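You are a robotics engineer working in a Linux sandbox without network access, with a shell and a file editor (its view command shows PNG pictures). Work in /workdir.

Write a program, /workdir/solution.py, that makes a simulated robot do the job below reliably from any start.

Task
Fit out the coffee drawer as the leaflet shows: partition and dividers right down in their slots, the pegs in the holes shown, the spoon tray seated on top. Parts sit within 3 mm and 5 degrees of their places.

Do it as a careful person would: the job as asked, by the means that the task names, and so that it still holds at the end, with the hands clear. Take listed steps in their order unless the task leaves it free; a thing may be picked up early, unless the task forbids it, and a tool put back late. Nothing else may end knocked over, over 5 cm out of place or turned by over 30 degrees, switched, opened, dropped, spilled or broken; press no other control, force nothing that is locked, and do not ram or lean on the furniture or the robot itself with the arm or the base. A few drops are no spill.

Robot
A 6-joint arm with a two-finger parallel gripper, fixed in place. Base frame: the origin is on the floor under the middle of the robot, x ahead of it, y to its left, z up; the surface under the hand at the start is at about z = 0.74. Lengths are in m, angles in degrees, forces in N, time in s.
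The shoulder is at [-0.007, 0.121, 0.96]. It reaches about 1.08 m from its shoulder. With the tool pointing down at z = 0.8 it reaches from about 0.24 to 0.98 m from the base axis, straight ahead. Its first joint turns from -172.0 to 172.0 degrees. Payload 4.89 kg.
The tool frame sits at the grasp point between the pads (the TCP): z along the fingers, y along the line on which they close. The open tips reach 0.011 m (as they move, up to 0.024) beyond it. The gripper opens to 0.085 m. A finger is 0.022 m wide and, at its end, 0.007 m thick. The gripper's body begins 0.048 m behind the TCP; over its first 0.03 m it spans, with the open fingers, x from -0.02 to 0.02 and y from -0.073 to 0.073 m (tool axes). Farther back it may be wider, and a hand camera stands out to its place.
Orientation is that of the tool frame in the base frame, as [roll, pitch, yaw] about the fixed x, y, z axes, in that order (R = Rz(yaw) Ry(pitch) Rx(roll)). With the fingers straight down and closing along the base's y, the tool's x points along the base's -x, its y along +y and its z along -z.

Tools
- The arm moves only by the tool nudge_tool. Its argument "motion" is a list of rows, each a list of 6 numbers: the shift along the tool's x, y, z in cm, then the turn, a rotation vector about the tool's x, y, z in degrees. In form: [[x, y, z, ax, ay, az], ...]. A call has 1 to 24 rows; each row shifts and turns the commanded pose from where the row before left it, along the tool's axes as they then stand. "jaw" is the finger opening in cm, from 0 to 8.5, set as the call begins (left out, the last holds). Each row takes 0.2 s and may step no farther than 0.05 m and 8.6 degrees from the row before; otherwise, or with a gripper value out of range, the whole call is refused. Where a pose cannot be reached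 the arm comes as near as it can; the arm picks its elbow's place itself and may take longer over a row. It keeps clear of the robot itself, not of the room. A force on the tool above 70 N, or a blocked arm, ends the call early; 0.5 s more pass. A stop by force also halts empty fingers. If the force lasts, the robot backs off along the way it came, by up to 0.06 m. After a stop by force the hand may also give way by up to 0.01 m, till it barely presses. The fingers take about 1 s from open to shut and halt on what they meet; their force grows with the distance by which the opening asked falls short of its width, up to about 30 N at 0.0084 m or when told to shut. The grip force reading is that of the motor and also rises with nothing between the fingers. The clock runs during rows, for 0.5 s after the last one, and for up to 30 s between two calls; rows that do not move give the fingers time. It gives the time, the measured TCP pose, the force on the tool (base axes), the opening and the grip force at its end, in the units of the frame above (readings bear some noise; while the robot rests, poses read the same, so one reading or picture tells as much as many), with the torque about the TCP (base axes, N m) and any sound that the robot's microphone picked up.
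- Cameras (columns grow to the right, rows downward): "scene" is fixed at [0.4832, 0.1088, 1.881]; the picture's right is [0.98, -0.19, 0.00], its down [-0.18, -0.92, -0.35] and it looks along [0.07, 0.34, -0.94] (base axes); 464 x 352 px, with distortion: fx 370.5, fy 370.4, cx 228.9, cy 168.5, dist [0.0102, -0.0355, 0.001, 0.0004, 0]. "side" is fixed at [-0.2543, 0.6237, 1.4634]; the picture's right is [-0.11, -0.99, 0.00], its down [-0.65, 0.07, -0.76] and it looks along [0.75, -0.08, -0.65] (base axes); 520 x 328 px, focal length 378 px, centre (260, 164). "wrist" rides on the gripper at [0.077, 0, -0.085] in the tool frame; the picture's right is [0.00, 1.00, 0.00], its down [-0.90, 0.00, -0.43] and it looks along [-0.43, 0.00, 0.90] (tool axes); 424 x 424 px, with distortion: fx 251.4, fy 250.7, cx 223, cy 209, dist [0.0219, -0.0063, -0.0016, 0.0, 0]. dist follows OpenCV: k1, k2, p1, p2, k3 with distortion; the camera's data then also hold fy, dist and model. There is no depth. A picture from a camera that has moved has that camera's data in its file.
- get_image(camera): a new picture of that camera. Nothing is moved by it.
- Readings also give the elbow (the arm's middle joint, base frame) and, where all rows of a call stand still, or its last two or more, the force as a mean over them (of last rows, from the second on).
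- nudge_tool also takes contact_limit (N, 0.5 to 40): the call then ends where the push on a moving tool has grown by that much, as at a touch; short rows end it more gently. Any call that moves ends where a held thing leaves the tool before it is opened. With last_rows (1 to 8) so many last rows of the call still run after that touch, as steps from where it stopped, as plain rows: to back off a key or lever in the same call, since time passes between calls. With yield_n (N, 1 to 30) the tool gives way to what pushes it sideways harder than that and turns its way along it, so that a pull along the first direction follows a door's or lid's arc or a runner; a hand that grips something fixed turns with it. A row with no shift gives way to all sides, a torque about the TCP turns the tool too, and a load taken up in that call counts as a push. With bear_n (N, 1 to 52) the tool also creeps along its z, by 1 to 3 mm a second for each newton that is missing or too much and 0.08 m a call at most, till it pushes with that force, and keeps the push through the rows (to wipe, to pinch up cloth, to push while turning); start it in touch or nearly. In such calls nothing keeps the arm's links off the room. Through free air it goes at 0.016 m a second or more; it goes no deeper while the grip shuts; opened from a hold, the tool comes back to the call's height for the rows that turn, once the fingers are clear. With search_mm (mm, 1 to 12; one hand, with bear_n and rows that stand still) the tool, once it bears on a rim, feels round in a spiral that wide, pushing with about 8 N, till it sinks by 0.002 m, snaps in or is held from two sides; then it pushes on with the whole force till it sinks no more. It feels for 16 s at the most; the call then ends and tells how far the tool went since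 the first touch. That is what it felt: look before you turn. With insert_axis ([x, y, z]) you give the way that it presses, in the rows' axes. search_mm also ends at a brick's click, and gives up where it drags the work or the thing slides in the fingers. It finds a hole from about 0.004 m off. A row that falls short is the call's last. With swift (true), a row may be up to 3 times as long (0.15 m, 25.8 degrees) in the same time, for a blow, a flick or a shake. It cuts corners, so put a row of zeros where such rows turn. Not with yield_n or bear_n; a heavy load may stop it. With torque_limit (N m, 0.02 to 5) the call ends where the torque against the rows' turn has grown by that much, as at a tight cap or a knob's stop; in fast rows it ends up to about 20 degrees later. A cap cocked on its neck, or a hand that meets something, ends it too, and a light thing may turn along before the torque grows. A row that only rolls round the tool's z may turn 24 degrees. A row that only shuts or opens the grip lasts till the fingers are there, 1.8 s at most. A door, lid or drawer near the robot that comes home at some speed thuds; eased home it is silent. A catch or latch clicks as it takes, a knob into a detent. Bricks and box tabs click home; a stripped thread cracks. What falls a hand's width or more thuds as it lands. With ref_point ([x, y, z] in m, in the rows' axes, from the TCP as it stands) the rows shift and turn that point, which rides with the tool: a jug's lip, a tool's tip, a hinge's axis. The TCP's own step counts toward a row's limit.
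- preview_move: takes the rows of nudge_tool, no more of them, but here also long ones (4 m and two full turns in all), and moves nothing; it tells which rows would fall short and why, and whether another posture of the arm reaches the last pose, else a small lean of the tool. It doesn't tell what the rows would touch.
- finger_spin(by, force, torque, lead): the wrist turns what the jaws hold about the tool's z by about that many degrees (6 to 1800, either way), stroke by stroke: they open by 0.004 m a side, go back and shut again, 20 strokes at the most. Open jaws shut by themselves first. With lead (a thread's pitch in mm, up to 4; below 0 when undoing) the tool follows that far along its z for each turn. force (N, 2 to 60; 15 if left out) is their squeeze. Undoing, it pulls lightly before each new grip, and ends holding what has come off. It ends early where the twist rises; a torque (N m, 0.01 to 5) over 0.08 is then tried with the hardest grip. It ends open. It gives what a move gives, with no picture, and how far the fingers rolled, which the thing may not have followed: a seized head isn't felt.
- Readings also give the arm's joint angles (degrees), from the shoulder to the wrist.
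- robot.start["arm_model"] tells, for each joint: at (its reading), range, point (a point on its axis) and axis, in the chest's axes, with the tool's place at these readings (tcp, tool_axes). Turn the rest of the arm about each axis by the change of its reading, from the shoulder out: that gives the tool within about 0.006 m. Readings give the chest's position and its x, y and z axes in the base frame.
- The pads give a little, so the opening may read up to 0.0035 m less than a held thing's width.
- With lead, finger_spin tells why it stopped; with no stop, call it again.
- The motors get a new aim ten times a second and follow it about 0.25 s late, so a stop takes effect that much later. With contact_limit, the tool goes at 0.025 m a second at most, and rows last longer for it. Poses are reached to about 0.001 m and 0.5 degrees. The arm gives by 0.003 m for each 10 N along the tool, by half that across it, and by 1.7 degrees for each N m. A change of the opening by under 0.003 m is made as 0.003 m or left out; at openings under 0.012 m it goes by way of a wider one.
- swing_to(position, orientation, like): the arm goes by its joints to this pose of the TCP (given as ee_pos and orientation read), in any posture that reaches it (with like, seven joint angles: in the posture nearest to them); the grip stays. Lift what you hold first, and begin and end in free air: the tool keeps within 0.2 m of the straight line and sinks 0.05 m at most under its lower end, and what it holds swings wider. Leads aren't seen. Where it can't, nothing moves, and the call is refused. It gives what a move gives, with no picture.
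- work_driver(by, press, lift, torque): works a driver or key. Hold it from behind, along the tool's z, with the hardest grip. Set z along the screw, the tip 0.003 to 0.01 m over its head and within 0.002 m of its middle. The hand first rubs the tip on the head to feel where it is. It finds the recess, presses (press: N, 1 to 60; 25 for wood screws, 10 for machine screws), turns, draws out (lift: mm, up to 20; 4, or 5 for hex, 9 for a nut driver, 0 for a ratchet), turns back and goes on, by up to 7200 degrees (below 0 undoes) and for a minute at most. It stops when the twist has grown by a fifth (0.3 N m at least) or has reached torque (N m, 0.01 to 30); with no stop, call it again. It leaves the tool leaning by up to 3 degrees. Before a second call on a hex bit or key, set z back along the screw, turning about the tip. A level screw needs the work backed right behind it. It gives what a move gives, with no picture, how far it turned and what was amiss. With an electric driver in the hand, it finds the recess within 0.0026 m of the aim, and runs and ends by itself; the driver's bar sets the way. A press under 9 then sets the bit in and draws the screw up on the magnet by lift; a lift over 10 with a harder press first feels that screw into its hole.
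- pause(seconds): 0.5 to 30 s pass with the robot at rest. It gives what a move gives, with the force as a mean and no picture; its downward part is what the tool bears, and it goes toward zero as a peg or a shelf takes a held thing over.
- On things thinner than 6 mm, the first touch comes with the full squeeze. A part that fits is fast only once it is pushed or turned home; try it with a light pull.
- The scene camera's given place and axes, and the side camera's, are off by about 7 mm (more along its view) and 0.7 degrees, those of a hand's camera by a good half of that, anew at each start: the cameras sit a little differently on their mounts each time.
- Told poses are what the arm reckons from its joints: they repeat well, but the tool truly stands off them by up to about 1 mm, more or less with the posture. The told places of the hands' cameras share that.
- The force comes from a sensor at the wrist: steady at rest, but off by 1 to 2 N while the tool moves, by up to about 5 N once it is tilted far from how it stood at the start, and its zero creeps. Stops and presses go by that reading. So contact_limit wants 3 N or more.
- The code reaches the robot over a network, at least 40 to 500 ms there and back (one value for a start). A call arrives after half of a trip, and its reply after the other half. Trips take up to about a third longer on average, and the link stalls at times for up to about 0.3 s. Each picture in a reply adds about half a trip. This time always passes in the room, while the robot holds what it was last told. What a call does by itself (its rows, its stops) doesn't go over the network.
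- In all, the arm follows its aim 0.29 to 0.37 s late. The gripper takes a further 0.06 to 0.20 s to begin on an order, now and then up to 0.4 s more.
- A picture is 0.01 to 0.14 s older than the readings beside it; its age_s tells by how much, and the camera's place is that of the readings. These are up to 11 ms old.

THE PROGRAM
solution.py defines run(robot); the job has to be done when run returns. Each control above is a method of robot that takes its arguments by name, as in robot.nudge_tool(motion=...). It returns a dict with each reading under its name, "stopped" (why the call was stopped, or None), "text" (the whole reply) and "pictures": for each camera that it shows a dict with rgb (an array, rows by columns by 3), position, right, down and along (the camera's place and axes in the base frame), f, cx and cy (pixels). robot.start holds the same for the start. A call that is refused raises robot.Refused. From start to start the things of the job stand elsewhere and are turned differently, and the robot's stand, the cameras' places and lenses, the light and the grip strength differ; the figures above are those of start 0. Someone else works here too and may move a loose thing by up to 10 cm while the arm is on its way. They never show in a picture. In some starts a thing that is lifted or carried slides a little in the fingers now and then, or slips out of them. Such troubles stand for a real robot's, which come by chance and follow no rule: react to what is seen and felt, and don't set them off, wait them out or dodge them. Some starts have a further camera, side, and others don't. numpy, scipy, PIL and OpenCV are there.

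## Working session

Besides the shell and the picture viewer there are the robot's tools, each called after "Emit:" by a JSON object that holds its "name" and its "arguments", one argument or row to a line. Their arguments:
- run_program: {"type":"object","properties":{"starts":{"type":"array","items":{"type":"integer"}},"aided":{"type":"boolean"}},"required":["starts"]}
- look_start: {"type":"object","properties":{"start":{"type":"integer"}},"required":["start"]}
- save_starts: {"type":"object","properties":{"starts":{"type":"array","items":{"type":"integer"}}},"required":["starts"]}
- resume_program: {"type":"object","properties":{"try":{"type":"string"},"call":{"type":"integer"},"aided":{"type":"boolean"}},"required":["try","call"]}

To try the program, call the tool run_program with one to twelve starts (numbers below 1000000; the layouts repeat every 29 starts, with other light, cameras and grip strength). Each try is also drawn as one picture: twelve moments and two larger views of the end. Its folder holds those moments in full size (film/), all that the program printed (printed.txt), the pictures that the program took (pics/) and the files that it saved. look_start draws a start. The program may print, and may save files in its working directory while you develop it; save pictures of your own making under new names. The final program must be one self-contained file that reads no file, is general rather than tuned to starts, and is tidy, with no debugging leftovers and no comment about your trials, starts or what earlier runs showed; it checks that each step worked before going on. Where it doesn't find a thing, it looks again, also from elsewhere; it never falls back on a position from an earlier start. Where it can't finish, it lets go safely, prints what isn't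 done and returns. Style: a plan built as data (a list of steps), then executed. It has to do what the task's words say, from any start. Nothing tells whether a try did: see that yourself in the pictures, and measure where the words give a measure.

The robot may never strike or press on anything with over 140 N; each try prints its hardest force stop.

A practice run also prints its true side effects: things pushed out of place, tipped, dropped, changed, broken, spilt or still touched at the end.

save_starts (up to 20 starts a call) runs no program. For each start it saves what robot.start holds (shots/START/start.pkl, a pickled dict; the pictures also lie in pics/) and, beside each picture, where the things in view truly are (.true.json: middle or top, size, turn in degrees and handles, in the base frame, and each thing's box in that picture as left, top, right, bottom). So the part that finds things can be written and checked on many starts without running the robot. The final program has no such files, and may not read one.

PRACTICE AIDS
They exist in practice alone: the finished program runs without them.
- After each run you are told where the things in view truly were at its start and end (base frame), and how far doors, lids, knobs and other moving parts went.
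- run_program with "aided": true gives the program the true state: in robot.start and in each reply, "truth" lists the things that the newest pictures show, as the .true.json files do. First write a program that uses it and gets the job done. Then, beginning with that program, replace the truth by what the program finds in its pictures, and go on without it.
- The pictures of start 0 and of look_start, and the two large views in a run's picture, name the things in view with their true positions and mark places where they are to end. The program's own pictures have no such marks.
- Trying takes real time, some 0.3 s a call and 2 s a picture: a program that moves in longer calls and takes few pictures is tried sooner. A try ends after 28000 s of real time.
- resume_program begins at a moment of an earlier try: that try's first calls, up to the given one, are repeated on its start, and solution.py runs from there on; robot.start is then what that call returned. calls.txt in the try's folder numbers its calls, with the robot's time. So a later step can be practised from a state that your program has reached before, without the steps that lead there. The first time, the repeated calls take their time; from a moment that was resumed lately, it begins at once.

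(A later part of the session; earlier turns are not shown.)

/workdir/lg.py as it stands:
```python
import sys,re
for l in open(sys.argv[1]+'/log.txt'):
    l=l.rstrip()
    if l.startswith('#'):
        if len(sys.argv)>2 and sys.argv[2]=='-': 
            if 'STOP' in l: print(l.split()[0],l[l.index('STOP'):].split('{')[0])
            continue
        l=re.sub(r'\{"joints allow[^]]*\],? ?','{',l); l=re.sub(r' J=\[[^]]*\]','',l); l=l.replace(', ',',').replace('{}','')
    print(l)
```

Emit:
{"name": "run_program", "arguments": {
  "starts": [61,62,63,64,65,66,67,68,69,70,71,72]
}}

```text
start 61: the program ran to its end; ended at 906 s after 418 calls; force stops 0; side effects: none; picture: runs/038_start61/film.png
truly, at the start (base frame, m): coffee drawer middle [0.661, -0.064, 0.793], turned -82.0 degrees; drawer partition middle [0.683, 0.21, 0.781], turned 18.0 degrees; long divider middle [0.672, 0.244, 0.771], turned 18.0 degrees; long divider middle [0.661, 0.278, 0.771], turned 18.0 degrees; cross divider middle [0.65, 0.312, 0.771], turned 18.0 degrees; cross divider middle [0.639, 0.347, 0.771], turned 18.0 degrees; cross divider middle [0.628, 0.381, 0.771], turned 18.0 degrees; saucer peg middle [0.465, -0.379, 0.774], turned -107.0 degrees; saucer peg middle [0.566, -0.375, 0.774], turned 170.0 degrees; saucer peg middle [0.864, -0.349, 0.774], turned 117.0 degrees; saucer peg middle [0.89, -0.292, 0.774], turned -102.0 degrees; spoon tray middle [0.695, -0.489, 0.754], turned -70.0 degrees; slotted divider holder middle [0.656, 0.295, 0.75], turned -72.0 degrees
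truly, at the end (base frame, m): coffee drawer middle [0.661, -0.064, 0.793], turned -82.0 degrees; drawer partition middle [0.688, -0.06, 0.787], turned 8.0 degrees; long divider middle [0.68, 0.004, 0.777], turned 8.0 degrees; long divider middle [0.672, 0.062, 0.777], turned 8.0 degrees; cross divider middle [0.676, 0.033, 0.777], turned -82.0 degrees; cross divider middle [0.727, 0.04, 0.777], turned -82.0 degrees; cross divider middle [0.625, 0.026, 0.777], turned -82.0 degrees; saucer peg middle [0.648, -0.11, 0.787], turned -108.0 degrees; saucer peg middle [0.743, -0.097, 0.787], turned 170.0 degrees; saucer peg middle [0.756, -0.192, 0.787], turned 86.0 degrees; saucer peg middle [0.661, -0.205, 0.787], turned -87.0 degrees; spoon tray middle [0.677, 0.034, 0.808], turned -82.0 degrees; slotted divider holder middle [0.656, 0.295, 0.75], turned -72.0 degrees; leaflet middle [0.938, -0.025, 0.949], turned -82.0 degrees
The drawer is fitted out.

start 62: the program ran to its end; ended at 1115 s after 454 calls; force stops 0; side effects: none; picture: runs/038_start62/film.png
truly, at the start (base frame, m): coffee drawer middle [0.492, 0.4, 0.793], turned -40.0 degrees; drawer partition middle [0.329, 0.65, 0.781], turned 22.0 degrees; long divider middle [0.316, 0.684, 0.771], turned 22.0 degrees; long divider middle [0.302, 0.717, 0.771], turned 22.0 degrees; cross divider middle [0.289, 0.751, 0.771], turned 22.0 degrees; cross divider middle [0.276, 0.784, 0.771], turned 22.0 degrees; cross divider middle [0.263, 0.817, 0.771], turned 22.0 degrees; saucer peg middle [0.618, 0.177, 0.774], turned 146.0 degrees; saucer peg middle [0.834, 0.23, 0.774], turned -180.0 degrees; saucer peg middle [0.745, 0.155, 0.774], turned -78.0 degrees; saucer peg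 middle [0.843, 0.435, 0.774], turned -96.0 degrees; spoon tray middle [0.876, 0.129, 0.754], turned 110.0 degrees
truly, at the end (base frame, m): coffee drawer middle [0.49, 0.4, 0.793], turned -41.0 degrees; drawer partition middle [0.507, 0.42, 0.787], turned 49.0 degrees; long divider middle [0.458, 0.462, 0.777], turned 50.0 degrees; long divider middle [0.413, 0.5, 0.777], turned 49.0 degrees; cross divider middle [0.435, 0.481, 0.777], turned -41.0 degrees; cross divider middle [0.469, 0.521, 0.777], turned -41.0 degrees; cross divider middle [0.402, 0.442, 0.777], turned -41.0 degrees; saucer peg middle [0.51, 0.355, 0.787], turned 168.0 degrees; saucer peg middle [0.572, 0.428, 0.787], turned 166.0 degrees; saucer peg middle [0.645, 0.366, 0.787], turned -115.0 degrees; saucer peg middle [0.583, 0.293, 0.787], turned 127.0 degrees; spoon tray middle [0.434, 0.481, 0.808], turned 139.0 degrees; drilled peg block middle [0.734, 0.259, 0.75], turned -37.0 degrees
The drawer is fitted out.

start 63: the program ran to its end; ended at 984 s after 433 calls; force stops 0; side effects: none; picture: runs/038_start63/film.png
truly, at the start (base frame, m): coffee drawer middle [0.536, 0.449, 0.793], turned -39.0 degrees; drawer partition middle [0.285, 0.571, 0.781], turned 41.0 degrees; long divider middle [0.262, 0.598, 0.771], turned 41.0 degrees; long divider middle [0.238, 0.625, 0.771], turned 41.0 degrees; cross divider middle [0.215, 0.653, 0.771], turned 41.0 degrees; cross divider middle [0.191, 0.68, 0.771], turned 41.0 degrees; cross divider middle [0.168, 0.707, 0.771], turned 41.0 degrees; saucer peg middle [0.588, 0.147, 0.774], turned 3.0 degrees; saucer peg middle [0.694, 0.217, 0.783], turned -47.0 degrees; saucer peg middle [0.734, 0.254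, 0.783], turned -47.0 degrees; saucer peg middle [0.86, 0.428, 0.774], turned 10.0 degrees; spoon tray middle [0.888, 0.25, 0.754], turned -21.0 degrees; drilled peg block middle [0.714, 0.235, 0.75], turned -47.0 degrees
truly, at the end (base frame, m): coffee drawer middle [0.536, 0.45, 0.793], turned -39.0 degrees; drawer partition middle [0.554, 0.471, 0.787], turned 51.0 degrees; long divider middle [0.504, 0.512, 0.777], turned 51.0 degrees; long divider middle [0.458, 0.549, 0.777], turned 51.0 degrees; cross divider middle [0.481, 0.53, 0.777], turned -39.0 degrees; cross divider middle [0.514, 0.57, 0.777], turned -39.0 degrees; cross divider middle [0.449, 0.49, 0.777], turned -39.0 degrees; saucer peg middle [0.558, 0.406, 0.787], turned -11.0 degrees; saucer peg middle [0.693, 0.42, 0.787], turned -78.0 degrees; saucer peg middle [0.619, 0.48, 0.787], turned -63.0 degrees; saucer peg middle [0.632, 0.346, 0.787], turned 7.0 degrees; spoon tray middle [0.481, 0.53, 0.808], turned -39.0 degrees; slotted divider holder middle [0.227, 0.639, 0.75], turned -49.0 degrees
The drawer is fitted out.

start 64: the program ran to its end; ended at 894 s after 411 calls; force stops 0; side effects: none; picture: runs/038_start64/film.png
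truly, at the start (base frame, m): coffee drawer middle [0.661, -0.064, 0.793], turned -82.0 degrees; drawer partition middle [0.612, 0.203, 0.781], turned -13.0 degrees; long divider middle [0.62, 0.238, 0.771], turned -13.0 degrees; long divider middle [0.628, 0.273, 0.771], turned -13.0 degrees; cross divider middle [0.636, 0.308, 0.771], turned -13.0 degrees; cross divider middle [0.644, 0.343, 0.771], turned -13.0 degrees; cross divider middle [0.651, 0.378, 0.771], turned -13.0 degrees; saucer peg middle [0.622, -0.347, 0.783], turned -82.0 degrees; saucer peg middle [0.643, -0.403, 0.774], turned -146.0 degrees; saucer peg middle [0.91, -0.278, 0.774], turned -70.0 degrees; saucer peg middle [0.864, -0.287, 0.774], turned 35.0 degrees; spoon tray middle [0.816, -0.51, 0.754], turned 168.0 degrees; drilled peg block middle [0.702, -0.336, 0.75], turned -82.0 degrees; leaflet middle [0.938, -0.025, 0.949], turned -82.0 degrees
truly, at the end (base frame, m): coffee drawer middle [0.66, -0.065, 0.793], turned -82.0 degrees; drawer partition middle [0.689, -0.061, 0.787], turned 8.0 degrees; long divider middle [0.679, 0.003, 0.777], turned 8.0 degrees; long divider middle [0.671, 0.061, 0.777], turned 8.0 degrees; cross divider middle [0.675, 0.032, 0.777], turned -82.0 degrees; cross divider middle [0.727, 0.039, 0.777], turned -82.0 degrees; cross divider middle [0.624, 0.025, 0.777], turned -82.0 degrees; saucer peg middle [0.754, -0.194, 0.787], turned -97.0 degrees; saucer peg middle [0.741, -0.098, 0.787], turned -143.0 degrees; saucer peg middle [0.659, -0.206, 0.787], turned 127.0 degrees; saucer peg middle [0.646, -0.111, 0.787], turned -39.0 degrees; spoon tray middle [0.675, 0.031, 0.808], turned -82.0 degrees; slotted divider holder middle [0.632, 0.29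, 0.75], turned -103.0 degrees; leaflet middle [0.938, -0.025, 0.949], turned -82.0 degrees
The drawer is fitted out.

start 65: the program ran to its end; ended at 1236 s after 492 calls; force stops 0; side effects: none; picture: runs/038_start65/film.png
truly, at the start (base frame, m): coffee drawer middle [0.509, 0.432, 0.793], turned -46.0 degrees; drawer partition middle [0.317, 0.618, 0.781], turned 36.0 degrees; long divider middle [0.296, 0.647, 0.771], turned 36.0 degrees; long divider middle [0.274, 0.676, 0.771], turned 36.0 degrees; cross divider middle [0.253, 0.705, 0.771], turned 36.0 degrees; cross divider middle [0.232, 0.734, 0.771], turned 36.0 degrees; cross divider middle [0.21, 0.763, 0.771], turned 36.0 degrees; saucer peg middle [0.743, 0.331, 0.774], turned 50.0 degrees; saucer peg middle [0.725, 0.188, 0.783], turned -50.0 degrees; saucer peg middle [0.713, 0.27, 0.774], turned -145.0 degrees; saucer peg middle [0.871, 0.317, 0.774], turned 25.0 degrees; spoon tray middle [0.858, 0.094, 0.754], turned -41.0 degrees; slotted divider holder middle [0.264, 0.691, 0.75], turned -54.0 degrees
truly, at the end (base frame, m): coffee drawer middle [0.508, 0.431, 0.793], turned -46.0 degrees; drawer partition middle [0.528, 0.45, 0.787], turned 44.0 degrees; long divider middle [0.483, 0.497, 0.777], turned 44.0 degrees; long divider middle [0.442, 0.539, 0.777], turned 44.0 degrees; cross divider middle [0.463, 0.517, 0.777], turned -46.0 degrees; cross divider middle [0.5, 0.554, 0.777], turned -46.0 degrees; cross divider middle [0.425, 0.482, 0.777], turned -46.0 degrees; saucer peg middle [0.523, 0.385, 0.787], turned 78.0 degrees; saucer peg middle [0.593, 0.451, 0.787], turned -66.0 degrees; saucer peg middle [0.659, 0.382, 0.787], turned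 171.0 degrees; saucer peg middle [0.59, 0.316, 0.787], turned -168.0 degrees; spoon tray middle [0.463, 0.518, 0.808], turned -46.0 degrees; slotted divider holder middle [0.264, 0.69, 0.75], turned -54.0 degrees; leaflet middle [0.681, 0.645, 0.949], turned -37.0 degrees
front left peg: stopped in row 3: the held thing left the tool; the commanded pose is now the measured one
spoon tray: the spoon tray is not where it was
The drawer is fitted out.

start 66: the program ran to its end; ended at 2579 s after 1023 calls; force stops 0; side effects: none; picture: runs/038_start66/film.png
truly, at the start (base frame, m): coffee drawer middle [0.516, 0.427, 0.793], turned -41.0 degrees; drawer partition middle [0.329, 0.618, 0.781], turned 26.0 degrees; long divider middle [0.313, 0.65, 0.771], turned 26.0 degrees; long divider middle [0.297, 0.683, 0.771], turned 26.0 degrees; cross divider middle [0.281, 0.715, 0.771], turned 26.0 degrees; cross divider middle [0.265, 0.747, 0.771], turned 26.0 degrees; cross divider middle [0.249, 0.78, 0.771], turned 26.0 degrees; saucer peg middle [0.702, 0.172, 0.774], turned -113.0 degrees; saucer peg middle [0.765, 0.29, 0.783], turned -43.0 degrees; saucer peg middle [0.845, 0.228, 0.774], turned 57.0 degrees; saucer peg middle [0.893, 0.403, 0.774], turned 69.0 degrees; spoon tray middle [0.81, 0.06, 0.754], turned 180.0 degrees
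truly, at the end (base frame, m): coffee drawer middle [0.521, 0.421, 0.793], turned -40.0 degrees; drawer partition middle [0.538, 0.442, 0.787], turned 50.0 degrees; long divider middle [0.49, 0.485, 0.777], turned 49.0 degrees; long divider middle [0.39, 0.577, 0.765], turned 50.0 degrees; cross divider middle [0.277, 0.713, 0.771], turned 27.0 degrees; cross divider middle [0.261, 0.745, 0.771], turned 27.0 degrees; cross divider middle [0.244, 0.777, 0.771], turned 27.0 degrees; saucer peg middle [0.702, 0.172, 0.774], turned -113.0 degrees; saucer peg middle [0.765, 0.29, 0.783], turned -43.0 degrees; saucer peg middle [0.845, 0.228, 0.774], turned 57.0 degrees; saucer peg middle [0.893, 0.403, 0.774], turned 69.0 degrees; spoon tray middle [0.81, 0.06, 0.754], turned 180.0 degrees; slotted divider holder middle [0.286, 0.697, 0.75], turned -63.0 degrees
left long divider: stopped in row 10: the held thing left the tool; the commanded pose is now the measured one
Stopped: the left long divider would not go in
Not done: left long divider, middle cross divider, back cross divider, front cross divider, back left peg, back right peg, front left peg, front right peg, spoon tray

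start 67: the program ran to its end; ended at 1088 s after 443 calls; force stops 0; side effects: none; picture: runs/038_start67/film.png
truly, at the start (base frame, m): coffee drawer middle [0.683, -0.215, 0.793], turned -85.0 degrees; drawer partition middle [0.737, 0.066, 0.781], turned 20.0 degrees; long divider middle [0.725, 0.099, 0.771], turned 20.0 degrees; long divider middle [0.713, 0.133, 0.771], turned 20.0 degrees; cross divider middle [0.701, 0.167, 0.771], turned 20.0 degrees; cross divider middle [0.689, 0.201, 0.771], turned 20.0 degrees; cross divider middle [0.676, 0.235, 0.771], turned 20.0 degrees; saucer peg middle [0.722, -0.584, 0.774], turned -163.0 degrees; saucer peg middle [0.7, -0.488, 0.783], turned -85.0 degrees; saucer peg middle [0.754, -0.483, 0.783], turned -85.0 degrees; saucer peg middle [0.762, -0.515, 0.751], turned 98.0 degrees; spoon tray middle [0.896, -0.62, 0.754], turned 51.0 degrees
truly, at the end (base frame, m): coffee drawer middle [0.682, -0.215, 0.793], turned -85.0 degrees; drawer partition middle [0.71, -0.212, 0.787], turned 5.0 degrees; long divider middle [0.703, -0.148, 0.777], turned 5.0 degrees; long divider middle [0.698, -0.089, 0.777], turned 5.0 degrees; cross divider middle [0.701, -0.119, 0.777], turned -86.0 degrees; cross divider middle [0.752, -0.114, 0.777], turned -86.0 degrees; cross divider middle [0.649, -0.123, 0.777], turned -86.0 degrees; saucer peg middle [0.761, -0.253, 0.787], turned -163.0 degrees; saucer peg middle [0.768, -0.348, 0.787], turned -100.0 degrees; saucer peg middle [0.665, -0.26, 0.787], turned -85.0 degrees; saucer peg middle [0.673, -0.356, 0.787], turned -106.0 degrees; spoon tray middle [0.7, -0.118, 0.808], turned -85.0 degrees
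The drawer is fitted out.

start 68: the program ran to its end; ended at 906 s after 402 calls; force stops 0; side effects: none; picture: runs/038_start68/film.png
truly, at the start (base frame, m): coffee drawer middle [0.584, 0.493, 0.793], turned -37.0 degrees; drawer partition middle [0.318, 0.602, 0.781], turned 57.0 degrees; long divider middle [0.287, 0.621, 0.771], turned 57.0 degrees; long divider middle [0.257, 0.641, 0.771], turned 57.0 degrees; cross divider middle [0.227, 0.661, 0.771], turned 57.0 degrees; cross divider middle [0.197, 0.68, 0.771], turned 57.0 degrees; cross divider middle [0.167, 0.7, 0.771], turned 57.0 degrees; saucer peg middle [0.658, 0.133, 0.774], turned -23.0 degrees; saucer peg middle [0.8, 0.311, 0.783], turned -35.0 degrees; saucer peg middle [0.831, 0.355, 0.783], turned -35.0 degrees; saucer peg middle [0.918, 0.445, 0.774], turned 22.0 degrees; spoon tray middle [0.836, 0.124, 0.754], turned -124.0 degrees
truly, at the end (base frame, m): coffee drawer middle [0.583, 0.493, 0.793], turned -37.0 degrees; drawer partition middle [0.6, 0.515, 0.787], turned 53.0 degrees; long divider middle [0.548, 0.554, 0.777], turned 53.0 degrees; long divider middle [0.501, 0.589, 0.777], turned 53.0 degrees; cross divider middle [0.525, 0.572, 0.777], turned -37.0 degrees; cross divider middle [0.556, 0.613, 0.777], turned -37.0 degrees; cross divider middle [0.493, 0.53, 0.777], turned -37.0 degrees; saucer peg middle [0.605, 0.45, 0.787], turned -16.0 degrees; saucer peg middle [0.664, 0.526, 0.787], turned -50.0 degrees; saucer peg middle [0.74, 0.468, 0.787], turned -65.0 degrees; saucer peg middle [0.682, 0.392, 0.787], turned -52.0 degrees; spoon tray middle [0.525, 0.571, 0.808], turned -37.0 degrees; slotted divider holder middle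 [0.242, 0.651, 0.75], turned -33.0 degrees
The drawer is fitted out.

start 69: the program ran to its end; ended at 920 s after 427 calls; force stops 0; side effects: none; picture: runs/038_start69/film.png
truly, at the start (base frame, m): coffee drawer middle [0.584, 0.493, 0.793], turned -37.0 degrees; drawer partition middle [0.348, 0.649, 0.781], turned 61.0 degrees; long divider middle [0.316, 0.667, 0.771], turned 61.0 degrees; long divider middle [0.285, 0.684, 0.771], turned 61.0 degrees; cross divider middle [0.253, 0.701, 0.771], turned 61.0 degrees; cross divider middle [0.222, 0.719, 0.771], turned 61.0 degrees; cross divider middle [0.19, 0.736, 0.771], turned 61.0 degrees; saucer peg middle [0.7, 0.21, 0.774], turned 139.0 degrees; saucer peg middle [0.811, 0.314, 0.783], turned -48.0 degrees; saucer peg middle [0.851, 0.35, 0.783], turned -48.0 degrees; saucer peg middle [0.916, 0.493, 0.774], turned -41.0 degrees; spoon tray middle [0.988, 0.282, 0.754], turned -82.0 degrees; slotted divider holder middle [0.269, 0.693, 0.75], turned -29.0 degrees
truly, at the end (base frame, m): coffee drawer middle [0.584, 0.493, 0.793], turned -37.0 degrees; drawer partition middle [0.6, 0.515, 0.787], turned 53.0 degrees; long divider middle [0.549, 0.555, 0.777], turned 53.0 degrees; long divider middle [0.502, 0.59, 0.777], turned 53.0 degrees; cross divider middle [0.526, 0.572, 0.777], turned -37.0 degrees; cross divider middle [0.557, 0.613, 0.777], turned -37.0 degrees; cross divider middle [0.494, 0.531, 0.777], turned -37.0 degrees; saucer peg middle [0.606, 0.451, 0.787], turned 123.0 degrees; saucer peg middle [0.664, 0.527, 0.787], turned -64.0 degrees; saucer peg middle [0.74, 0.469, 0.787], turned -78.0 degrees; saucer peg middle [0.683, 0.393,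 0.787], turned -177.0 degrees; spoon tray middle [0.526, 0.573, 0.808], turned -37.0 degrees; slotted divider holder middle [0.269, 0.693, 0.75], turned -29.0 degrees
spoon tray: the spoon tray is not where it was
The drawer is fitted out.

start 70: the program ran to its end; ended at 1501 s after 611 calls; force stops 0; side effects: none; picture: runs/038_start70/film.png
truly, at the start (base frame, m): coffee drawer middle [0.466, -0.568, 0.793], turned -132.0 degrees; drawer partition middle [0.557, -0.287, 0.781], turned -40.0 degrees; long divider middle [0.58, -0.26, 0.771], turned -40.0 degrees; long divider middle [0.604, -0.232, 0.771], turned -40.0 degrees; cross divider middle [0.627, -0.205, 0.771], turned -40.0 degrees; cross divider middle [0.65, -0.178, 0.771], turned -40.0 degrees; cross divider middle [0.673, -0.15, 0.771], turned -40.0 degrees; saucer peg middle [0.311, -0.737, 0.751], turned 85.0 degrees; saucer peg middle [0.247, -0.729, 0.783], turned -146.0 degrees; saucer peg middle [0.277, -0.774, 0.783], turned -146.0 degrees; saucer peg middle [0.467, -0.944, 0.774], turned 174.0 degrees; spoon tray middle [0.26, -1.001, 0.754], turned 31.0 degrees; slotted divider holder middle [0.615, -0.219, 0.75], turned -130.0 degrees
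truly, at the end (base frame, m): coffee drawer middle [0.466, -0.568, 0.793], turned -132.0 degrees; drawer partition middle [0.486, -0.587, 0.787], turned -42.0 degrees; long divider middle [0.529, -0.538, 0.777], turned -42.0 degrees; long divider middle [0.568, -0.495, 0.777], turned -42.0 degrees; cross divider middle [0.549, -0.517, 0.777], turned 48.0 degrees; cross divider middle [0.587, -0.551, 0.777], turned -132.0 degrees; cross divider middle [0.51, -0.482, 0.777], turned -132.0 degrees; saucer peg middle [0.357, -0.658, 0.787], turned -12.0 degrees; saucer peg middle [0.428, -0.723, 0.787], turned -177.0 degrees; saucer peg middle [0.493, -0.651, 0.787], turned -162.0 degrees; saucer peg middle [0.421, -0.587, 0.787], turned -55.0 degrees; spoon tray middle [0.548, -0.516, 0.808], turned 48.0 degrees; slotted divider holder middle [0.616, -0.218, 0.75], turned -130.0 degrees
right long divider: stopped in row 3: the held thing left the tool; the commanded pose is now the measured one
middle cross divider: stopped in row 10: the held thing left the tool; the commanded pose is now the measured one
middle cross divider: stopped in row 11: the held thing left the tool; the commanded pose is now the measured one
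middle cross divider: the fingers missed the cross divider
The drawer is fitted out.

start 71: the program ran to its end; ended at 952 s after 413 calls; force stops 0; side effects: none; picture: runs/038_start71/film.png
truly, at the start (base frame, m): coffee drawer middle [0.575, 0.482, 0.793], turned -40.0 degrees; drawer partition middle [0.293, 0.584, 0.781], turned 44.0 degrees; long divider middle [0.268, 0.61, 0.771], turned 44.0 degrees; long divider middle [0.244, 0.636, 0.771], turned 44.0 degrees; cross divider middle [0.219, 0.662, 0.771], turned 44.0 degrees; cross divider middle [0.194, 0.688, 0.771], turned 44.0 degrees; cross divider middle [0.169, 0.714, 0.771], turned 44.0 degrees; saucer peg middle [0.649, 0.169, 0.774], turned -114.0 degrees; saucer peg middle [0.788, 0.308, 0.783], turned -37.0 degrees; saucer peg middle [0.821, 0.351, 0.783], turned -37.0 degrees; saucer peg middle [0.924, 0.462, 0.774], turned -157.0 degrees; spoon tray middle [0.894, 0.184, 0.754], turned 54.0 degrees
truly, at the end (base frame, m): coffee drawer middle [0.575, 0.481, 0.793], turned -40.0 degrees; drawer partition middle [0.593, 0.502, 0.787], turned 50.0 degrees; long divider middle [0.543, 0.544, 0.777], turned 50.0 degrees; long divider middle [0.499, 0.581, 0.777], turned 50.0 degrees; cross divider middle [0.521, 0.563, 0.777], turned -40.0 degrees; cross divider middle [0.554, 0.602, 0.777], turned -40.0 degrees; cross divider middle [0.488, 0.522, 0.777], turned -40.0 degrees; saucer peg middle [0.731, 0.449, 0.787], turned -145.0 degrees; saucer peg middle [0.657, 0.51, 0.787], turned -50.0 degrees; saucer peg middle [0.596, 0.436, 0.787], turned -51.0 degrees; saucer peg middle [0.669, 0.375, 0.787], turned 111.0 degrees; spoon tray middle [0.521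, 0.563, 0.808], turned 140.0 degrees; slotted divider holder middle [0.231, 0.649, 0.75], turned -46.0 degrees
The drawer is fitted out.

start 72: the program ran to its end; ended at 1088 s after 463 calls; force stops 0; side effects: none; picture: runs/038_start72/film.png
truly, at the start (base frame, m): coffee drawer middle [0.637, 0.406, 0.793], turned -38.0 degrees; drawer partition middle [0.453, 0.602, 0.781], turned 34.0 degrees; long divider middle [0.434, 0.632, 0.771], turned 34.0 degrees; long divider middle [0.414, 0.662, 0.771], turned 34.0 degrees; cross divider middle [0.394, 0.692, 0.771], turned 34.0 degrees; cross divider middle [0.374, 0.722, 0.771], turned 34.0 degrees; cross divider middle [0.354, 0.752, 0.771], turned 34.0 degrees; saucer peg middle [0.86, 0.153, 0.774], turned 133.0 degrees; saucer peg middle [0.85, 0.237, 0.783], turned -40.0 degrees; saucer peg middle [0.966, 0.211, 0.774], turned 3.0 degrees; saucer peg middle [0.993, 0.299, 0.774], turned -20.0 degrees; spoon tray middle [0.877, 0.076, 0.754], turned 131.0 degrees; slotted divider holder middle [0.404, 0.677, 0.75], turned -56.0 degrees
truly, at the end (base frame, m): coffee drawer middle [0.637, 0.405, 0.793], turned -38.0 degrees; drawer partition middle [0.655, 0.427, 0.787], turned 52.0 degrees; long divider middle [0.603, 0.466, 0.777], turned 52.0 degrees; long divider middle [0.557, 0.502, 0.777], turned 52.0 degrees; cross divider middle [0.58, 0.485, 0.777], turned -38.0 degrees; cross divider middle [0.612, 0.526, 0.777], turned -38.0 degrees; cross divider middle [0.548, 0.443, 0.777], turned -38.0 degrees; saucer peg middle [0.736, 0.303, 0.787], turned 38.0 degrees; saucer peg middle [0.718, 0.438, 0.787], turned -46.0 degrees; saucer peg middle [0.66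, 0.362, 0.787], turned 153.0 degrees; saucer peg middle [0.794, 0.38, 0.787], turned -36.0 degrees; spoon tray middle [0.58, 0.485, 0.808], turned 142.0 degrees; slotted divider holder middle [0.404, 0.677, 0.75], turned -56.0 degrees
back left peg: stopped in row 5: the held thing left the tool; the commanded pose is now the measured one
The drawer is fitted out.
```

```bash
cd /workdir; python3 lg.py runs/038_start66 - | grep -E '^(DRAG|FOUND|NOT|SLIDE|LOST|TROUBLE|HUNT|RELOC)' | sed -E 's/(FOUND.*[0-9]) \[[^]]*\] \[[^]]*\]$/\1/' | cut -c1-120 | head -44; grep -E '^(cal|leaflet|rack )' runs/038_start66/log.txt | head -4
```

```text
TROUBLE left long divider stopped in row 10: the held thing left the tool; the commanded pose is now the measured one
LOST long divider [-281.4, 0.3, 896.0] [0.08, 0.24, 89.81]
NOT SEATED
HUNT long divider [-297.7, 5.1, 764.7] [17.87, 17.39, 88.38] 0.887 True
FOUND long divider [-297.8, 4.9, 764.6] [18.53, 17.57, 88.16] 0.7421
SLIDE [-531.5, 12.6, 0.0] [0.0, 0.0, 66.0] [-69.0, -8.3, 775.5] [-116.4, 116.4, 20.53]
FOUND long divider [-297.7, 4.6, 765.3] [18.17, 17.92, 87.9] 0.7617
DRAG long divider [-307.2, 4.6, 797.2] [0.0, 180.0, -0.0] [-0.0836, 0.0715, 0.0]
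FOUND long divider [-297.3, 5.1, 763.3] [20.12, 20.08, 88.47] 0.7646
DRAG long divider [-306.6, 5.1, 785.4] [0.0, 180.0, -0.0] [-0.0836, 0.0715, 0.0]
FOUND long divider [-294.6, 4.5, 766.2] [13.64, 13.43, 89.18] 0.7289
DRAG long divider [-307.0, 47.7, 791.1] [0.0, 180.0, -0.0] [-0.1082, 0.0201, 0.0]
FOUND long divider [-291.7, 3.9, 766.2] [8.04, 8.12, 89.92] 0.6955
DRAG long divider [-307.8, 3.9, 817.8] [-0.0, 160.0, -0.0] [-0.0532, 0.0455, 0.0]
FOUND long divider [-291.7, 4.3, 766.0] [8.43, 8.56, 89.73] 0.7063
DRAG long divider [-308.4, 0.1, 808.5] [-41.55, 155.05, 7.33] [-0.1082, 0.0201, 0.0]
FOUND long divider [-290.3, 4.4, 766.2] [10.76, 10.66, 89.75] 0.6988
DRAG long divider [-301.6, 11.6, 815.2] [81.04, 140.36, -14.29] [-0.0367, 0.1037, 0.0]
FOUND long divider [-288.9, 4.3, 766.5] [13.68, 14.82, 89.14] 0.6537
DRAG long divider [-306.6, 4.3, 802.7] [-0.0, 160.0, -0.0] [-0.0836, 0.0715, 0.0]
FOUND long divider [-289.1, 4.4, 766.9] [14.07, 14.48, 89.21] 0.6374
DRAG long divider [-308.9, 0.3, 793.5] [-41.55, 155.05, 7.33] [-0.0836, 0.0715, 0.0]
FOUND long divider [-288.6, 4.9, 765.8] [14.5, 15.38, 88.91] 0.6108
DRAG long divider [-308.4, 4.7, 782.7] [-0.0, 160.0, -0.0] [-0.0836, 0.0715, 0.0]
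FOUND long divider [-263.9, -0.9, 798.4] [-6.03, -3.94, 89.75] 0.496
DRAG long divider [-267.7, -86.8, 851.9] [-177.27, 0.0, 31.26] [-0.0836, 0.0715, 0.0]
FOUND long divider [-269.0, -0.0, 801.6] [-7.62, -7.41, 89.75] 0.5284
DRAG long divider [-261.2, -0.0, 850.9] [-90.0, 155.88, 0.0] [0.0304, -0.026, 0.0]
FOUND long divider [-269.6, 0.4, 801.7] [122.62, 122.86, 8.56] 0.5322
DRAG long divider [-263.1, 0.3, 836.6] [-127.28, 127.28, 0.0] [0.0304, -0.026, 0.0]
FOUND long divider [-269.6, 1.0, 801.5] [-6.45, -6.86, 89.99] 0.5494
DRAG long divider [-261.7, 1.1, 826.3] [-127.28, 127.28, 0.0] [0.0304, -0.026, 0.0]
FOUND long divider [-269.6, -0.7, 801.5] [123.25, 123.26, 9.62] 0.5395
DRAG long divider [-261.6, 42.4, 851.3] [-90.0, 155.88, 0.0] [0.0304, -0.026, 0.0]
FOUND long divider [-270.1, 0.5, 801.5] [123.42, 123.7, 8.31] 0.5451
DRAG long divider [-261.9, 0.5, 850.8] [-127.28, 127.28, 0.0] [0.0304, -0.026, 0.0]
FOUND long divider [-270.1, -0.1, 801.6] [123.29, 123.59, 8.55] 0.5396
DRAG long divider [-259.3, -0.1, 838.4] [0.0, 180.0, -0.0] [0.0304, -0.026, 0.0]
FOUND long divider [-270.0, -0.4, 801.4] [122.8, 123.18, 8.96] 0.5429
DRAG long divider [-262.1, -0.3, 826.6] [-127.28, 127.28, 0.0] [0.0304, -0.026, 0.0]
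FOUND long divider [-270.0, -0.4, 802.1] [123.29, 123.67, 8.34] 0.5284
DRAG long divider [-262.0, 42.8, 851.5] [-90.0, 155.88, 0.0] [0.0304, -0.026, 0.0]
FOUND long divider [-269.4, 0.5, 801.6] [-7.14, -6.87, 89.91] 0.5393
DRAG long divider [-261.3, -42.7, 851.0] [-90.0, 155.88, 0.0] [0.0304, -0.026, 0.0]
cal 7 [5.8, 0.8, -6.0] [-0.16, 0.08, -0.27] [603.8, 388.8, -0.1] [0.0, -0.0, -40.51] 0.2658
leaflet [-102.6, 149.7, 0.0] [0.0, 0.0, 3.38] 0.555 0.6712
rack [-443.0, 29.0, 0.0] [0.0, 0.0, 68.0] 0.9035
rack [-443.0, 29.0, 0.0] [0.0, 0.0, 66.0] 0.7273
```

View /workdir/runs/038_start66/film.png

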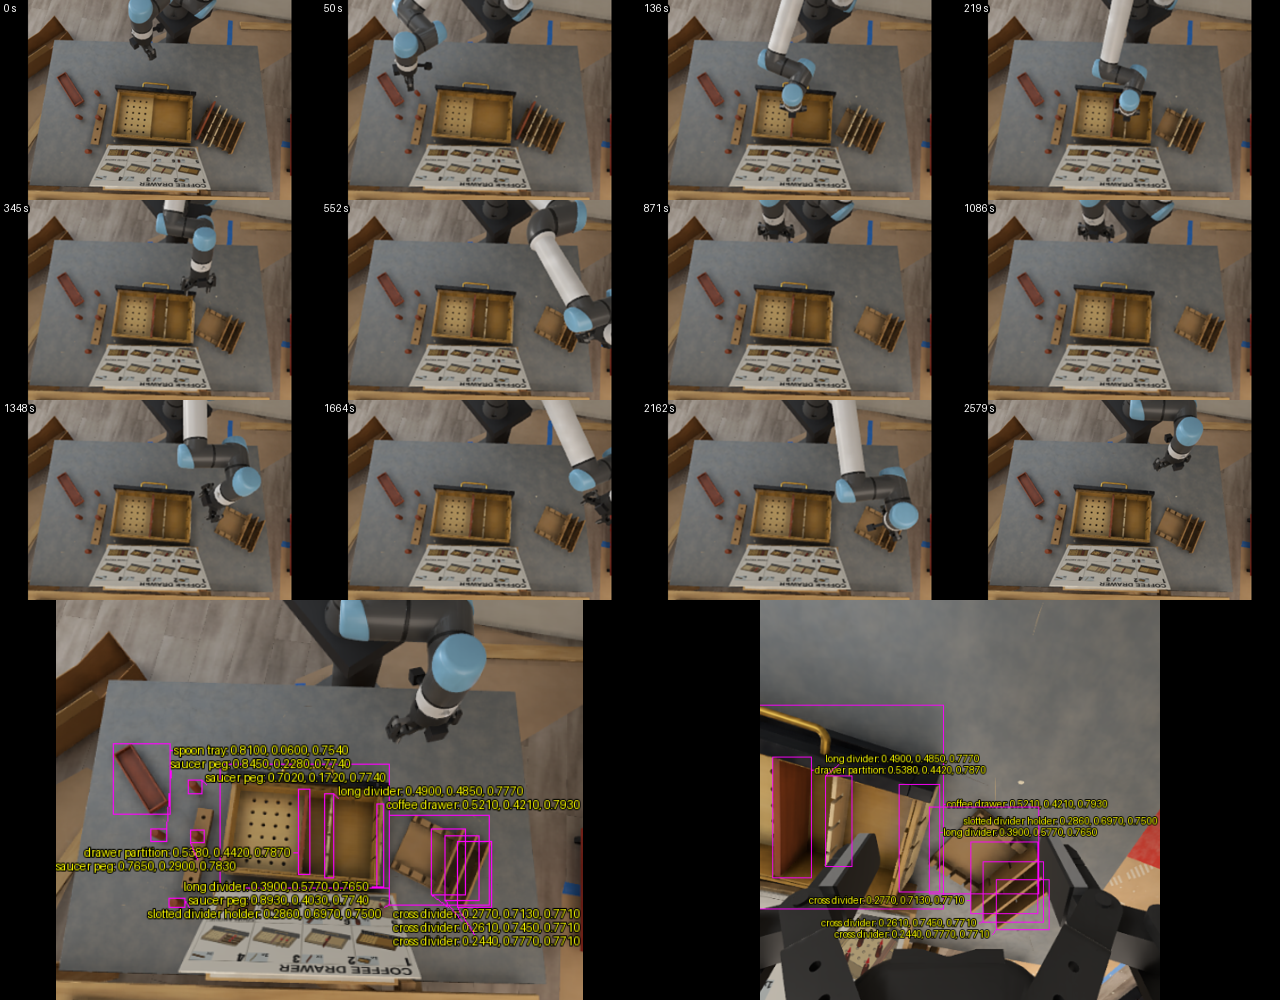

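```bash
cd /workdir; for r in runs/02[2-6]_* runs/033_* runs/038_*; do [ -f $r/log.txt ] && ! grep -q '^DROP' $r/log.txt && grep -H -E '^LOST (part|long|cross)' $r/log.txt | sed 's/runs.//; s/.log.txt:LOST//' | cut -c1-70; done; cat src/45_stray.py
```

```text
022_start12 long divider [-398.2, -146.4, 801.1] [-0.08, -0.08, 91.75]
022_start12 cross divider [-435.3, -146.0, 885.2] [0.06, -0.24, 80.37]
026_start27 cross divider [-532.7, 32.5, 800.9] [-0.08, -0.07, 80.87]
026_start30 partition [-357.4, 42.6, 810.9] [-0.25, -0.22, 82.62]
033_start52 cross divider [-472.1, -89.3, 800.9] [-0.0, 0.0, 81.3]
033_start59 cross divider [-465.6, 55.5, 801.9] [0.08, 0.07, 82.11]
038_start66 long divider [-281.4, 0.3, 896.0] [0.08, 0.24, 89.81]
038_start70 long divider [-398.1, -147.9, 801.2] [0.08, -0.08, 91.98]
038_start70 cross divider [-398.5, -143.6, 890.5] [-0.09, -0.06, 68.48
038_start70 cross divider [-336.9, -139.7, 903.5] [-0.46, -0.47, 48.38


# ------------------------------------------------------------------- finding what has fallen

DIRECTIONS, FAR, HOVER = 12, 2.0, 0.012

# The rounds of a hunt: how many poses are kept, the blur of the edges, and the range of step sizes.
HUNT = ((80, 3, (0.012, 0.004)), (40, 1.5, (0.006, 0.002)), (12, 0.5, (0.003, 0.0006)))


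def edge_maps(image):
    """For each direction of an edge, how clearly one shows at each pixel, from 0 to 1."""
    dx, dy = (cv2.Sobel(image, -1, *order, scale=1 / 8) for order in ((1, 0), (0, 1)))
    maps = []
    for angle in np.arange(DIRECTIONS) * np.pi / DIRECTIONS:
        cos, sin = float(np.cos(angle)), float(np.sin(angle))
        stroke = cv2.line(np.zeros((7, 7), np.float32), *np.rint(3 + 3 * np.outer((1, -1), (cos, sin))).astype(int), 1)
        across, along = (norm(cv2.filter2D(slope, -1, stroke / stroke.sum()), axis=2)
                         for slope in (cos * dy - sin * dx, cos * dx + sin * dy))
        strength = np.maximum(across - 1.5 * along - 0.008, 0)
        maps.append(strength / (cv2.dilate(strength, np.ones((3, 3), np.uint8)) + 0.03))
    return np.array(maps)


def log_image(rgb):
    return np.log(np.maximum(cv2.GaussianBlur(rgb, (0, 0), 0.7), 0) + 15)


class Clues:
    """What one view tells of where a fallen part may lie: its area, its edges and what stands in front."""

    def __init__(self, view, boxes):
        self.view, self.area, self.edges = view, None, None
        ahead = view.eye + view.rays(view.pixels[::2, ::2])
        depth = np.min([box.entry(view.eye, ahead) for box in boxes], axis=0, initial=FAR)
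        self.depth = cv2.resize(depth, view.free.shape[::-1], interpolation=cv2.INTER_NEAREST) * view.free
        self.depth[[0, -1]] = self.depth[:, [0, -1]] = 0

    def use_edges(self, layers):
        self.edges = {blur: np.array([cv2.GaussianBlur(layer, (0, 0), blur) * np.sqrt(1 + blur) for layer in layers])
                      for _, blur, _ in HUNT}

    def by_colour(self, kind, known):
        """Goes by the part's colour, where no known thing accounts for it."""
        if kind.colour == "red":
            self.area = red_marks(self.view, known)["red"]
        else:
            marks, on_known = self.view.marks, cv2.erode(self.depth, np.ones((7, 7), np.uint8)) < FAR
            self.area = np.min([marks["tinted"], -marks["red"], np.where(on_known, 0.3, 1)], axis=0)
        if kind is PEG:
            too_wide = cv2.morphologyEx(np.uint8(self.area > 0), cv2.MORPH_OPEN, np.ones((27, 27), np.uint8))
            self.area[too_wide > 0] = 0
        if kind in RACK_ORDER:
            self.use_edges(edge_maps(log_image(self.view.rgb)))
        return self

    def by_change(self, earlier, gone):
        """Goes by what differs from an earlier view of the same place, which showed the parts that have gone."""
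        view = self.view
        spots = earlier.project(view.eye + view.rays(view.pixels) * 0.42).astype(np.float32)
        before = cv2.remap(earlier.rgb, spots, None, cv2.INTER_CUBIC, borderMode=cv2.BORDER_REPLICATE)
        change = log_image(view.rgb) - log_image(before)
        change -= np.median(change, (0, 1))
        amount, tinted = norm(cv2.GaussianBlur(change, (0, 0), 1), axis=2), view.marks["tinted"]
        self.area = np.minimum(soft(amount, 0.12, 0.08), tinted + 1)
        for part in gone:
            vacated = view.cover(moved(part.pose, part.outline), 3)
            self.area[vacated] = np.minimum(tinted[vacated], 0.3)
        self.use_edges(np.minimum(edge_maps(log_image(view.rgb)), 1.5 * edge_maps(change)))
        return self

    def locate(self, points):
        """Rows and columns of points, and whether they are in sight."""
        pixels = np.clip(np.rint(self.view.project(points)), 0, np.subtract(self.area.shape[::-1], 1)).astype(int)
        rows, columns = pixels[..., 1], pixels[..., 0]
        return rows, columns, (points - self.view.eye) @ self.view.pose[:3, 2] < self.depth[rows, columns] + 0.002

    def area_votes(self, points):
        rows, columns, seen = self.locate(points)
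        return self.area[rows, columns] * seen, seen

    def edge_votes(self, kind, lines, poses, blur):
        """How clearly these lines on a box show at each of its poses."""
        points = all_moved(poses, lines.reshape(-1, 3)).reshape(len(poses), *lines.shape)
        rows, columns, seen = self.locate(points)
        run = np.diff(self.view.project(points[:, :, (0, -1)]), axis=2)
        direction = np.rint(np.arctan2(run[..., 1], run[..., 0]) / np.pi * DIRECTIONS).astype(int) % DIRECTIONS
        eyes = np.einsum("ni,nij->nj", self.view.eye - poses[:, :3, 3], poses[:, :3, :3])
        faces = np.trunc(lines.mean(1) / kind.half * 1.001)
        seen &= (eyes[:, None] * faces > kind.half).any(2)[..., None]
        return (self.edges[blur][direction, rows, columns] - 0.25) * seen, seen


def all_moved(poses, points):
    return points @ poses[:, :3, :3].transpose(0, 2, 1) + poses[:, None, :3, 3]


def mean_vote(votes):
    """The mean of what the views say of each pose; where few of them see it, it counts for less."""
    total, count = (sum(vote[k].reshape(len(vote[k]), -1).sum(1) for vote in votes) for k in (0, 1))
    return total / (count + 0.5 * votes[0][1][0].size)


def body_points(kind):
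    if kind is PEG:
        heights = np.linspace(-0.0275, 0.0275, 6)
        return np.vstack([moved(turn(z=30 * k), ring(0.0095, z, 6)) for k, z in enumerate(heights)])
    xs, ys, zs = (np.linspace(-half, half, count) for half, count in zip(kind.half - 0.002, (8, 3, 3)))
    return lattice(xs, ys, zs[::2]) if kind is TRAY else lattice(xs, 0, zs)


def solid_points(kind):
    """The body's points, and more of them near its ends so that it cannot be taken to pierce a wall."""
    body = body_points(kind)
    ends = body[abs(body[:, 0]) > kind.half[0] - 0.003]
    return body if kind is PEG else np.vstack([body, ends * (0.94, 1, 1), ends * (0.88, 1, 1)])


def pale_points(kind):
    """Points on a peg's pin or under a tray's feet."""
    if kind is PEG:
        return np.vstack([ring(0.002, -PEG_BODY / 2 - depth, 4) for depth in (0.005, 0.008)])
    return lattice((-0.088, -0.076, -0.064, 0.064, 0.076, 0.088), (-0.021, 0, 0.021), -kind.half[2] - 0.005)


def rim_lines(kind):
    """Points along a plate's edges: two lines to each long one, one to each short one."""
    (x, y, z), shares = kind.half, np.linspace(0.08, 0.92, 4)
    return np.array([lattice(side * x * shares, face * y, edge * z) for side, face, edge in product((-1, 1), repeat=3)]
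                    + [lattice(end * x, face * y, z * (2 * shares - 1)) for end, face in product((-1, 1), repeat=2)])


def notch_lines(kind):
    _, y, z = kind.half
    return np.array([lattice(notch + side, face * y, kind.notched_side * z * np.linspace(0.2, 0.9, 4))
                     for notch, side, face in product(kind.notches, (-0.0032, 0.0032), (-1, 1))])


def climb(merit, poses, spreads, rng, tries=30):
    """Improves each pose by random changes of shrinking size; gives the poses, best first, and their merits."""
    for spread in spreads:
        changes = rng.normal(size=(len(poses), tries, 6)) * (rng.random((len(poses), tries, 6)) < 0.5) * spread
        changes[:, 0] = 0
        steps = np.tile(np.eye(4), (len(poses) * tries, 1, 1))
        steps[:, :3, :3] = Rotation.from_rotvec(changes.reshape(-1, 6)[:, 3:]).as_matrix()
        steps[:, :3, 3] = changes.reshape(-1, 6)[:, :3]
        trials = poses.repeat(tries, 0) @ steps
        merits = merit(trials).reshape(len(poses), tries)
        poses = trials[np.arange(len(poses)) * tries + merits.argmax(1)]
    order = np.argsort(-merits.max(1))
    return poses[order], merits.max(1)[order]


class Hunt:
    """A search in all six freedoms for a part that may lie anyhow."""

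    def __init__(self, kind, clues, boxes):
        self.kind, self.clues, self.boxes = kind, clues, boxes
        self.body, self.solid = body_points(kind), solid_points(kind)
        self.rng = np.random.default_rng(0)

    def sunk(self, points):
        """How deep points lie in the table or in known things; below 0 in free air."""
        depth, flat = TABLE_Z - points[..., 2], points.reshape(-1, 3)
        low, high = flat.min(0) - HOVER, flat.max(0) + HOVER
        for box in self.boxes:
            if (box.corners.max(0) > low).all() and (box.corners.min(0) < high).all():
                depth = np.maximum(depth, (box.half - abs(moved(inv(box.pose), points))).min(-1))
        return depth

    def shown(self, poses, eye):
        """How large the part looks from a point, next to its largest face."""
        rays = np.einsum("ni,nij->nj", eye - poses[:, :3, 3], poses[:, :3, :3])
        faces = abs(rays) / norm(rays, axis=1, keepdims=True) * self.kind.half.min() / self.kind.half
        return norm(faces[:, :2], axis=1) + 0.8 * faces[:, 2] if self.kind is PEG else faces.sum(1)

    def area_merit(self, pose):
        return mean_vote([clue.area_votes(moved(pose, self.body)[None]) for clue in self.clues])[0]

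    def edge_merit(self, lines, poses, blur=0.5):
        return mean_vote([clue.edge_votes(self.kind, lines, poses, blur) for clue in self.clues])

    def merit(self, poses, blur=0.5):
        """About 1 where the views show all of the part, and it neither pierces things nor floats."""
        votes = [clue.area_votes(all_moved(poses, self.body)) for clue in self.clues]
        depths = self.sunk(all_moved(poses, self.solid))
        if self.kind in RACK_ORDER:
            merit = mean_vote(votes) / 2 + self.edge_merit(rim_lines(self.kind), poses, blur)
            merit += 10 * np.minimum(depths.max(1) + HOVER, 0)
        else:
            merit = np.mean([np.minimum(vote, 1.5 * vote).mean(1) * self.shown(poses, clue.view.eye)
                             for clue, (vote, _) in zip(self.clues, votes)], axis=0)
        return merit - 80 * np.maximum(depths, 0).mean(1)

    def seeds(self, frame, area, count=8000):
        """Random poses, mostly nearly level, about the points that the views vote for."""
        spots = moved(frame, lattice(*(np.arange(*span, 0.006) for span in (*area, (TABLE_Z + 0.003, 0.89)))))
        votes = mean_vote([clue.area_votes(spots[:, None]) for clue in self.clues])
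        likely = np.argsort(-votes)[:6000]
        likely = likely[self.sunk(spots[likely]) <= 0]
        weights = np.exp(8 * votes[likely])
        angles = self.rng.uniform(-180, 180, (count, 3))
        angles[:, 1] *= self.rng.choice((0.05, 0.15, 0.5), count)
        poses = np.tile(np.eye(4), (count, 1, 1))
        poses[:, :3, :3] = Rotation.from_euler("xyz", angles, degrees=True).as_matrix()
        poses[:, :3, 3] = spots[self.rng.choice(likely, count, p=weights / weights.sum())]
        return poses @ turn(y=90) if self.kind is PEG else poses

    def run(self, poses):
        """Narrows these poses down to the best, turned the right way round: that pose and its merit."""
        spread = np.r_[np.ones(3), 1 / np.sqrt(np.sum(self.kind.half ** 2) - self.kind.half ** 2)]
        for count, blur, sizes in HUNT:
            merit = partial(self.merit, blur=blur)
            poses = poses[np.argsort(-merit(poses))[:count]]
            poses, merits = climb(merit, poses, np.outer(np.geomspace(*sizes, 10), spread), self.rng)
        return max((poses[0], poses[0] @ turn(x=180)), key=self.signs), merits[0]

    def signs(self, pose):
        """How well the notches, the pin or the feet show where they would be."""
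        if self.kind in RACK_ORDER:
            notches = self.edge_merit(notch_lines(self.kind), pose[None])[0] if self.kind.notches else 0
            return notches + 0.02 * pose[2, 2]
        points, votes = moved(pose, pale_points(self.kind)), []
        for clue in self.clues:
            rows, columns, seen = clue.locate(points)
            seen &= self.kind.box.at(pose).entry(clue.view.eye, points) > 1
            votes.append(((clue.view.marks["pale"][rows, columns] * seen)[None], seen[None]))
        return mean_vote(votes)[0]


def settled(kind, pose):
    """The part at this pose, made exactly level if it rests as such parts are laid out or, a plate, on its face."""
    flat = [shift(z=z + kind.half[1]) @ turn(x=90) for z in (TABLE_Z, FLOOR_Z)]
    outline = Part(kind, pose).outline
    for stance in {PEG: (PEG_LYING, PEG_ON_PIN, PEG_IN_BLOCK), TRAY: (TRAY_ON_FEET,)}.get(kind, flat):
        spin = max(kind.turns, key=lambda spin: (pose @ spin @ inv(stance))[2, 2])
        level = level_pose(*pose[:2, 3], 0, yaw_of(pose @ spin @ inv(stance))) @ stance
        if norm(moved(level, outline) - moved(pose @ spin, outline), axis=1).max() < 0.0065:
            return Part(kind, level, astray=kind in RACK_ORDER)
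    return Part(kind, pose, astray=True)
```

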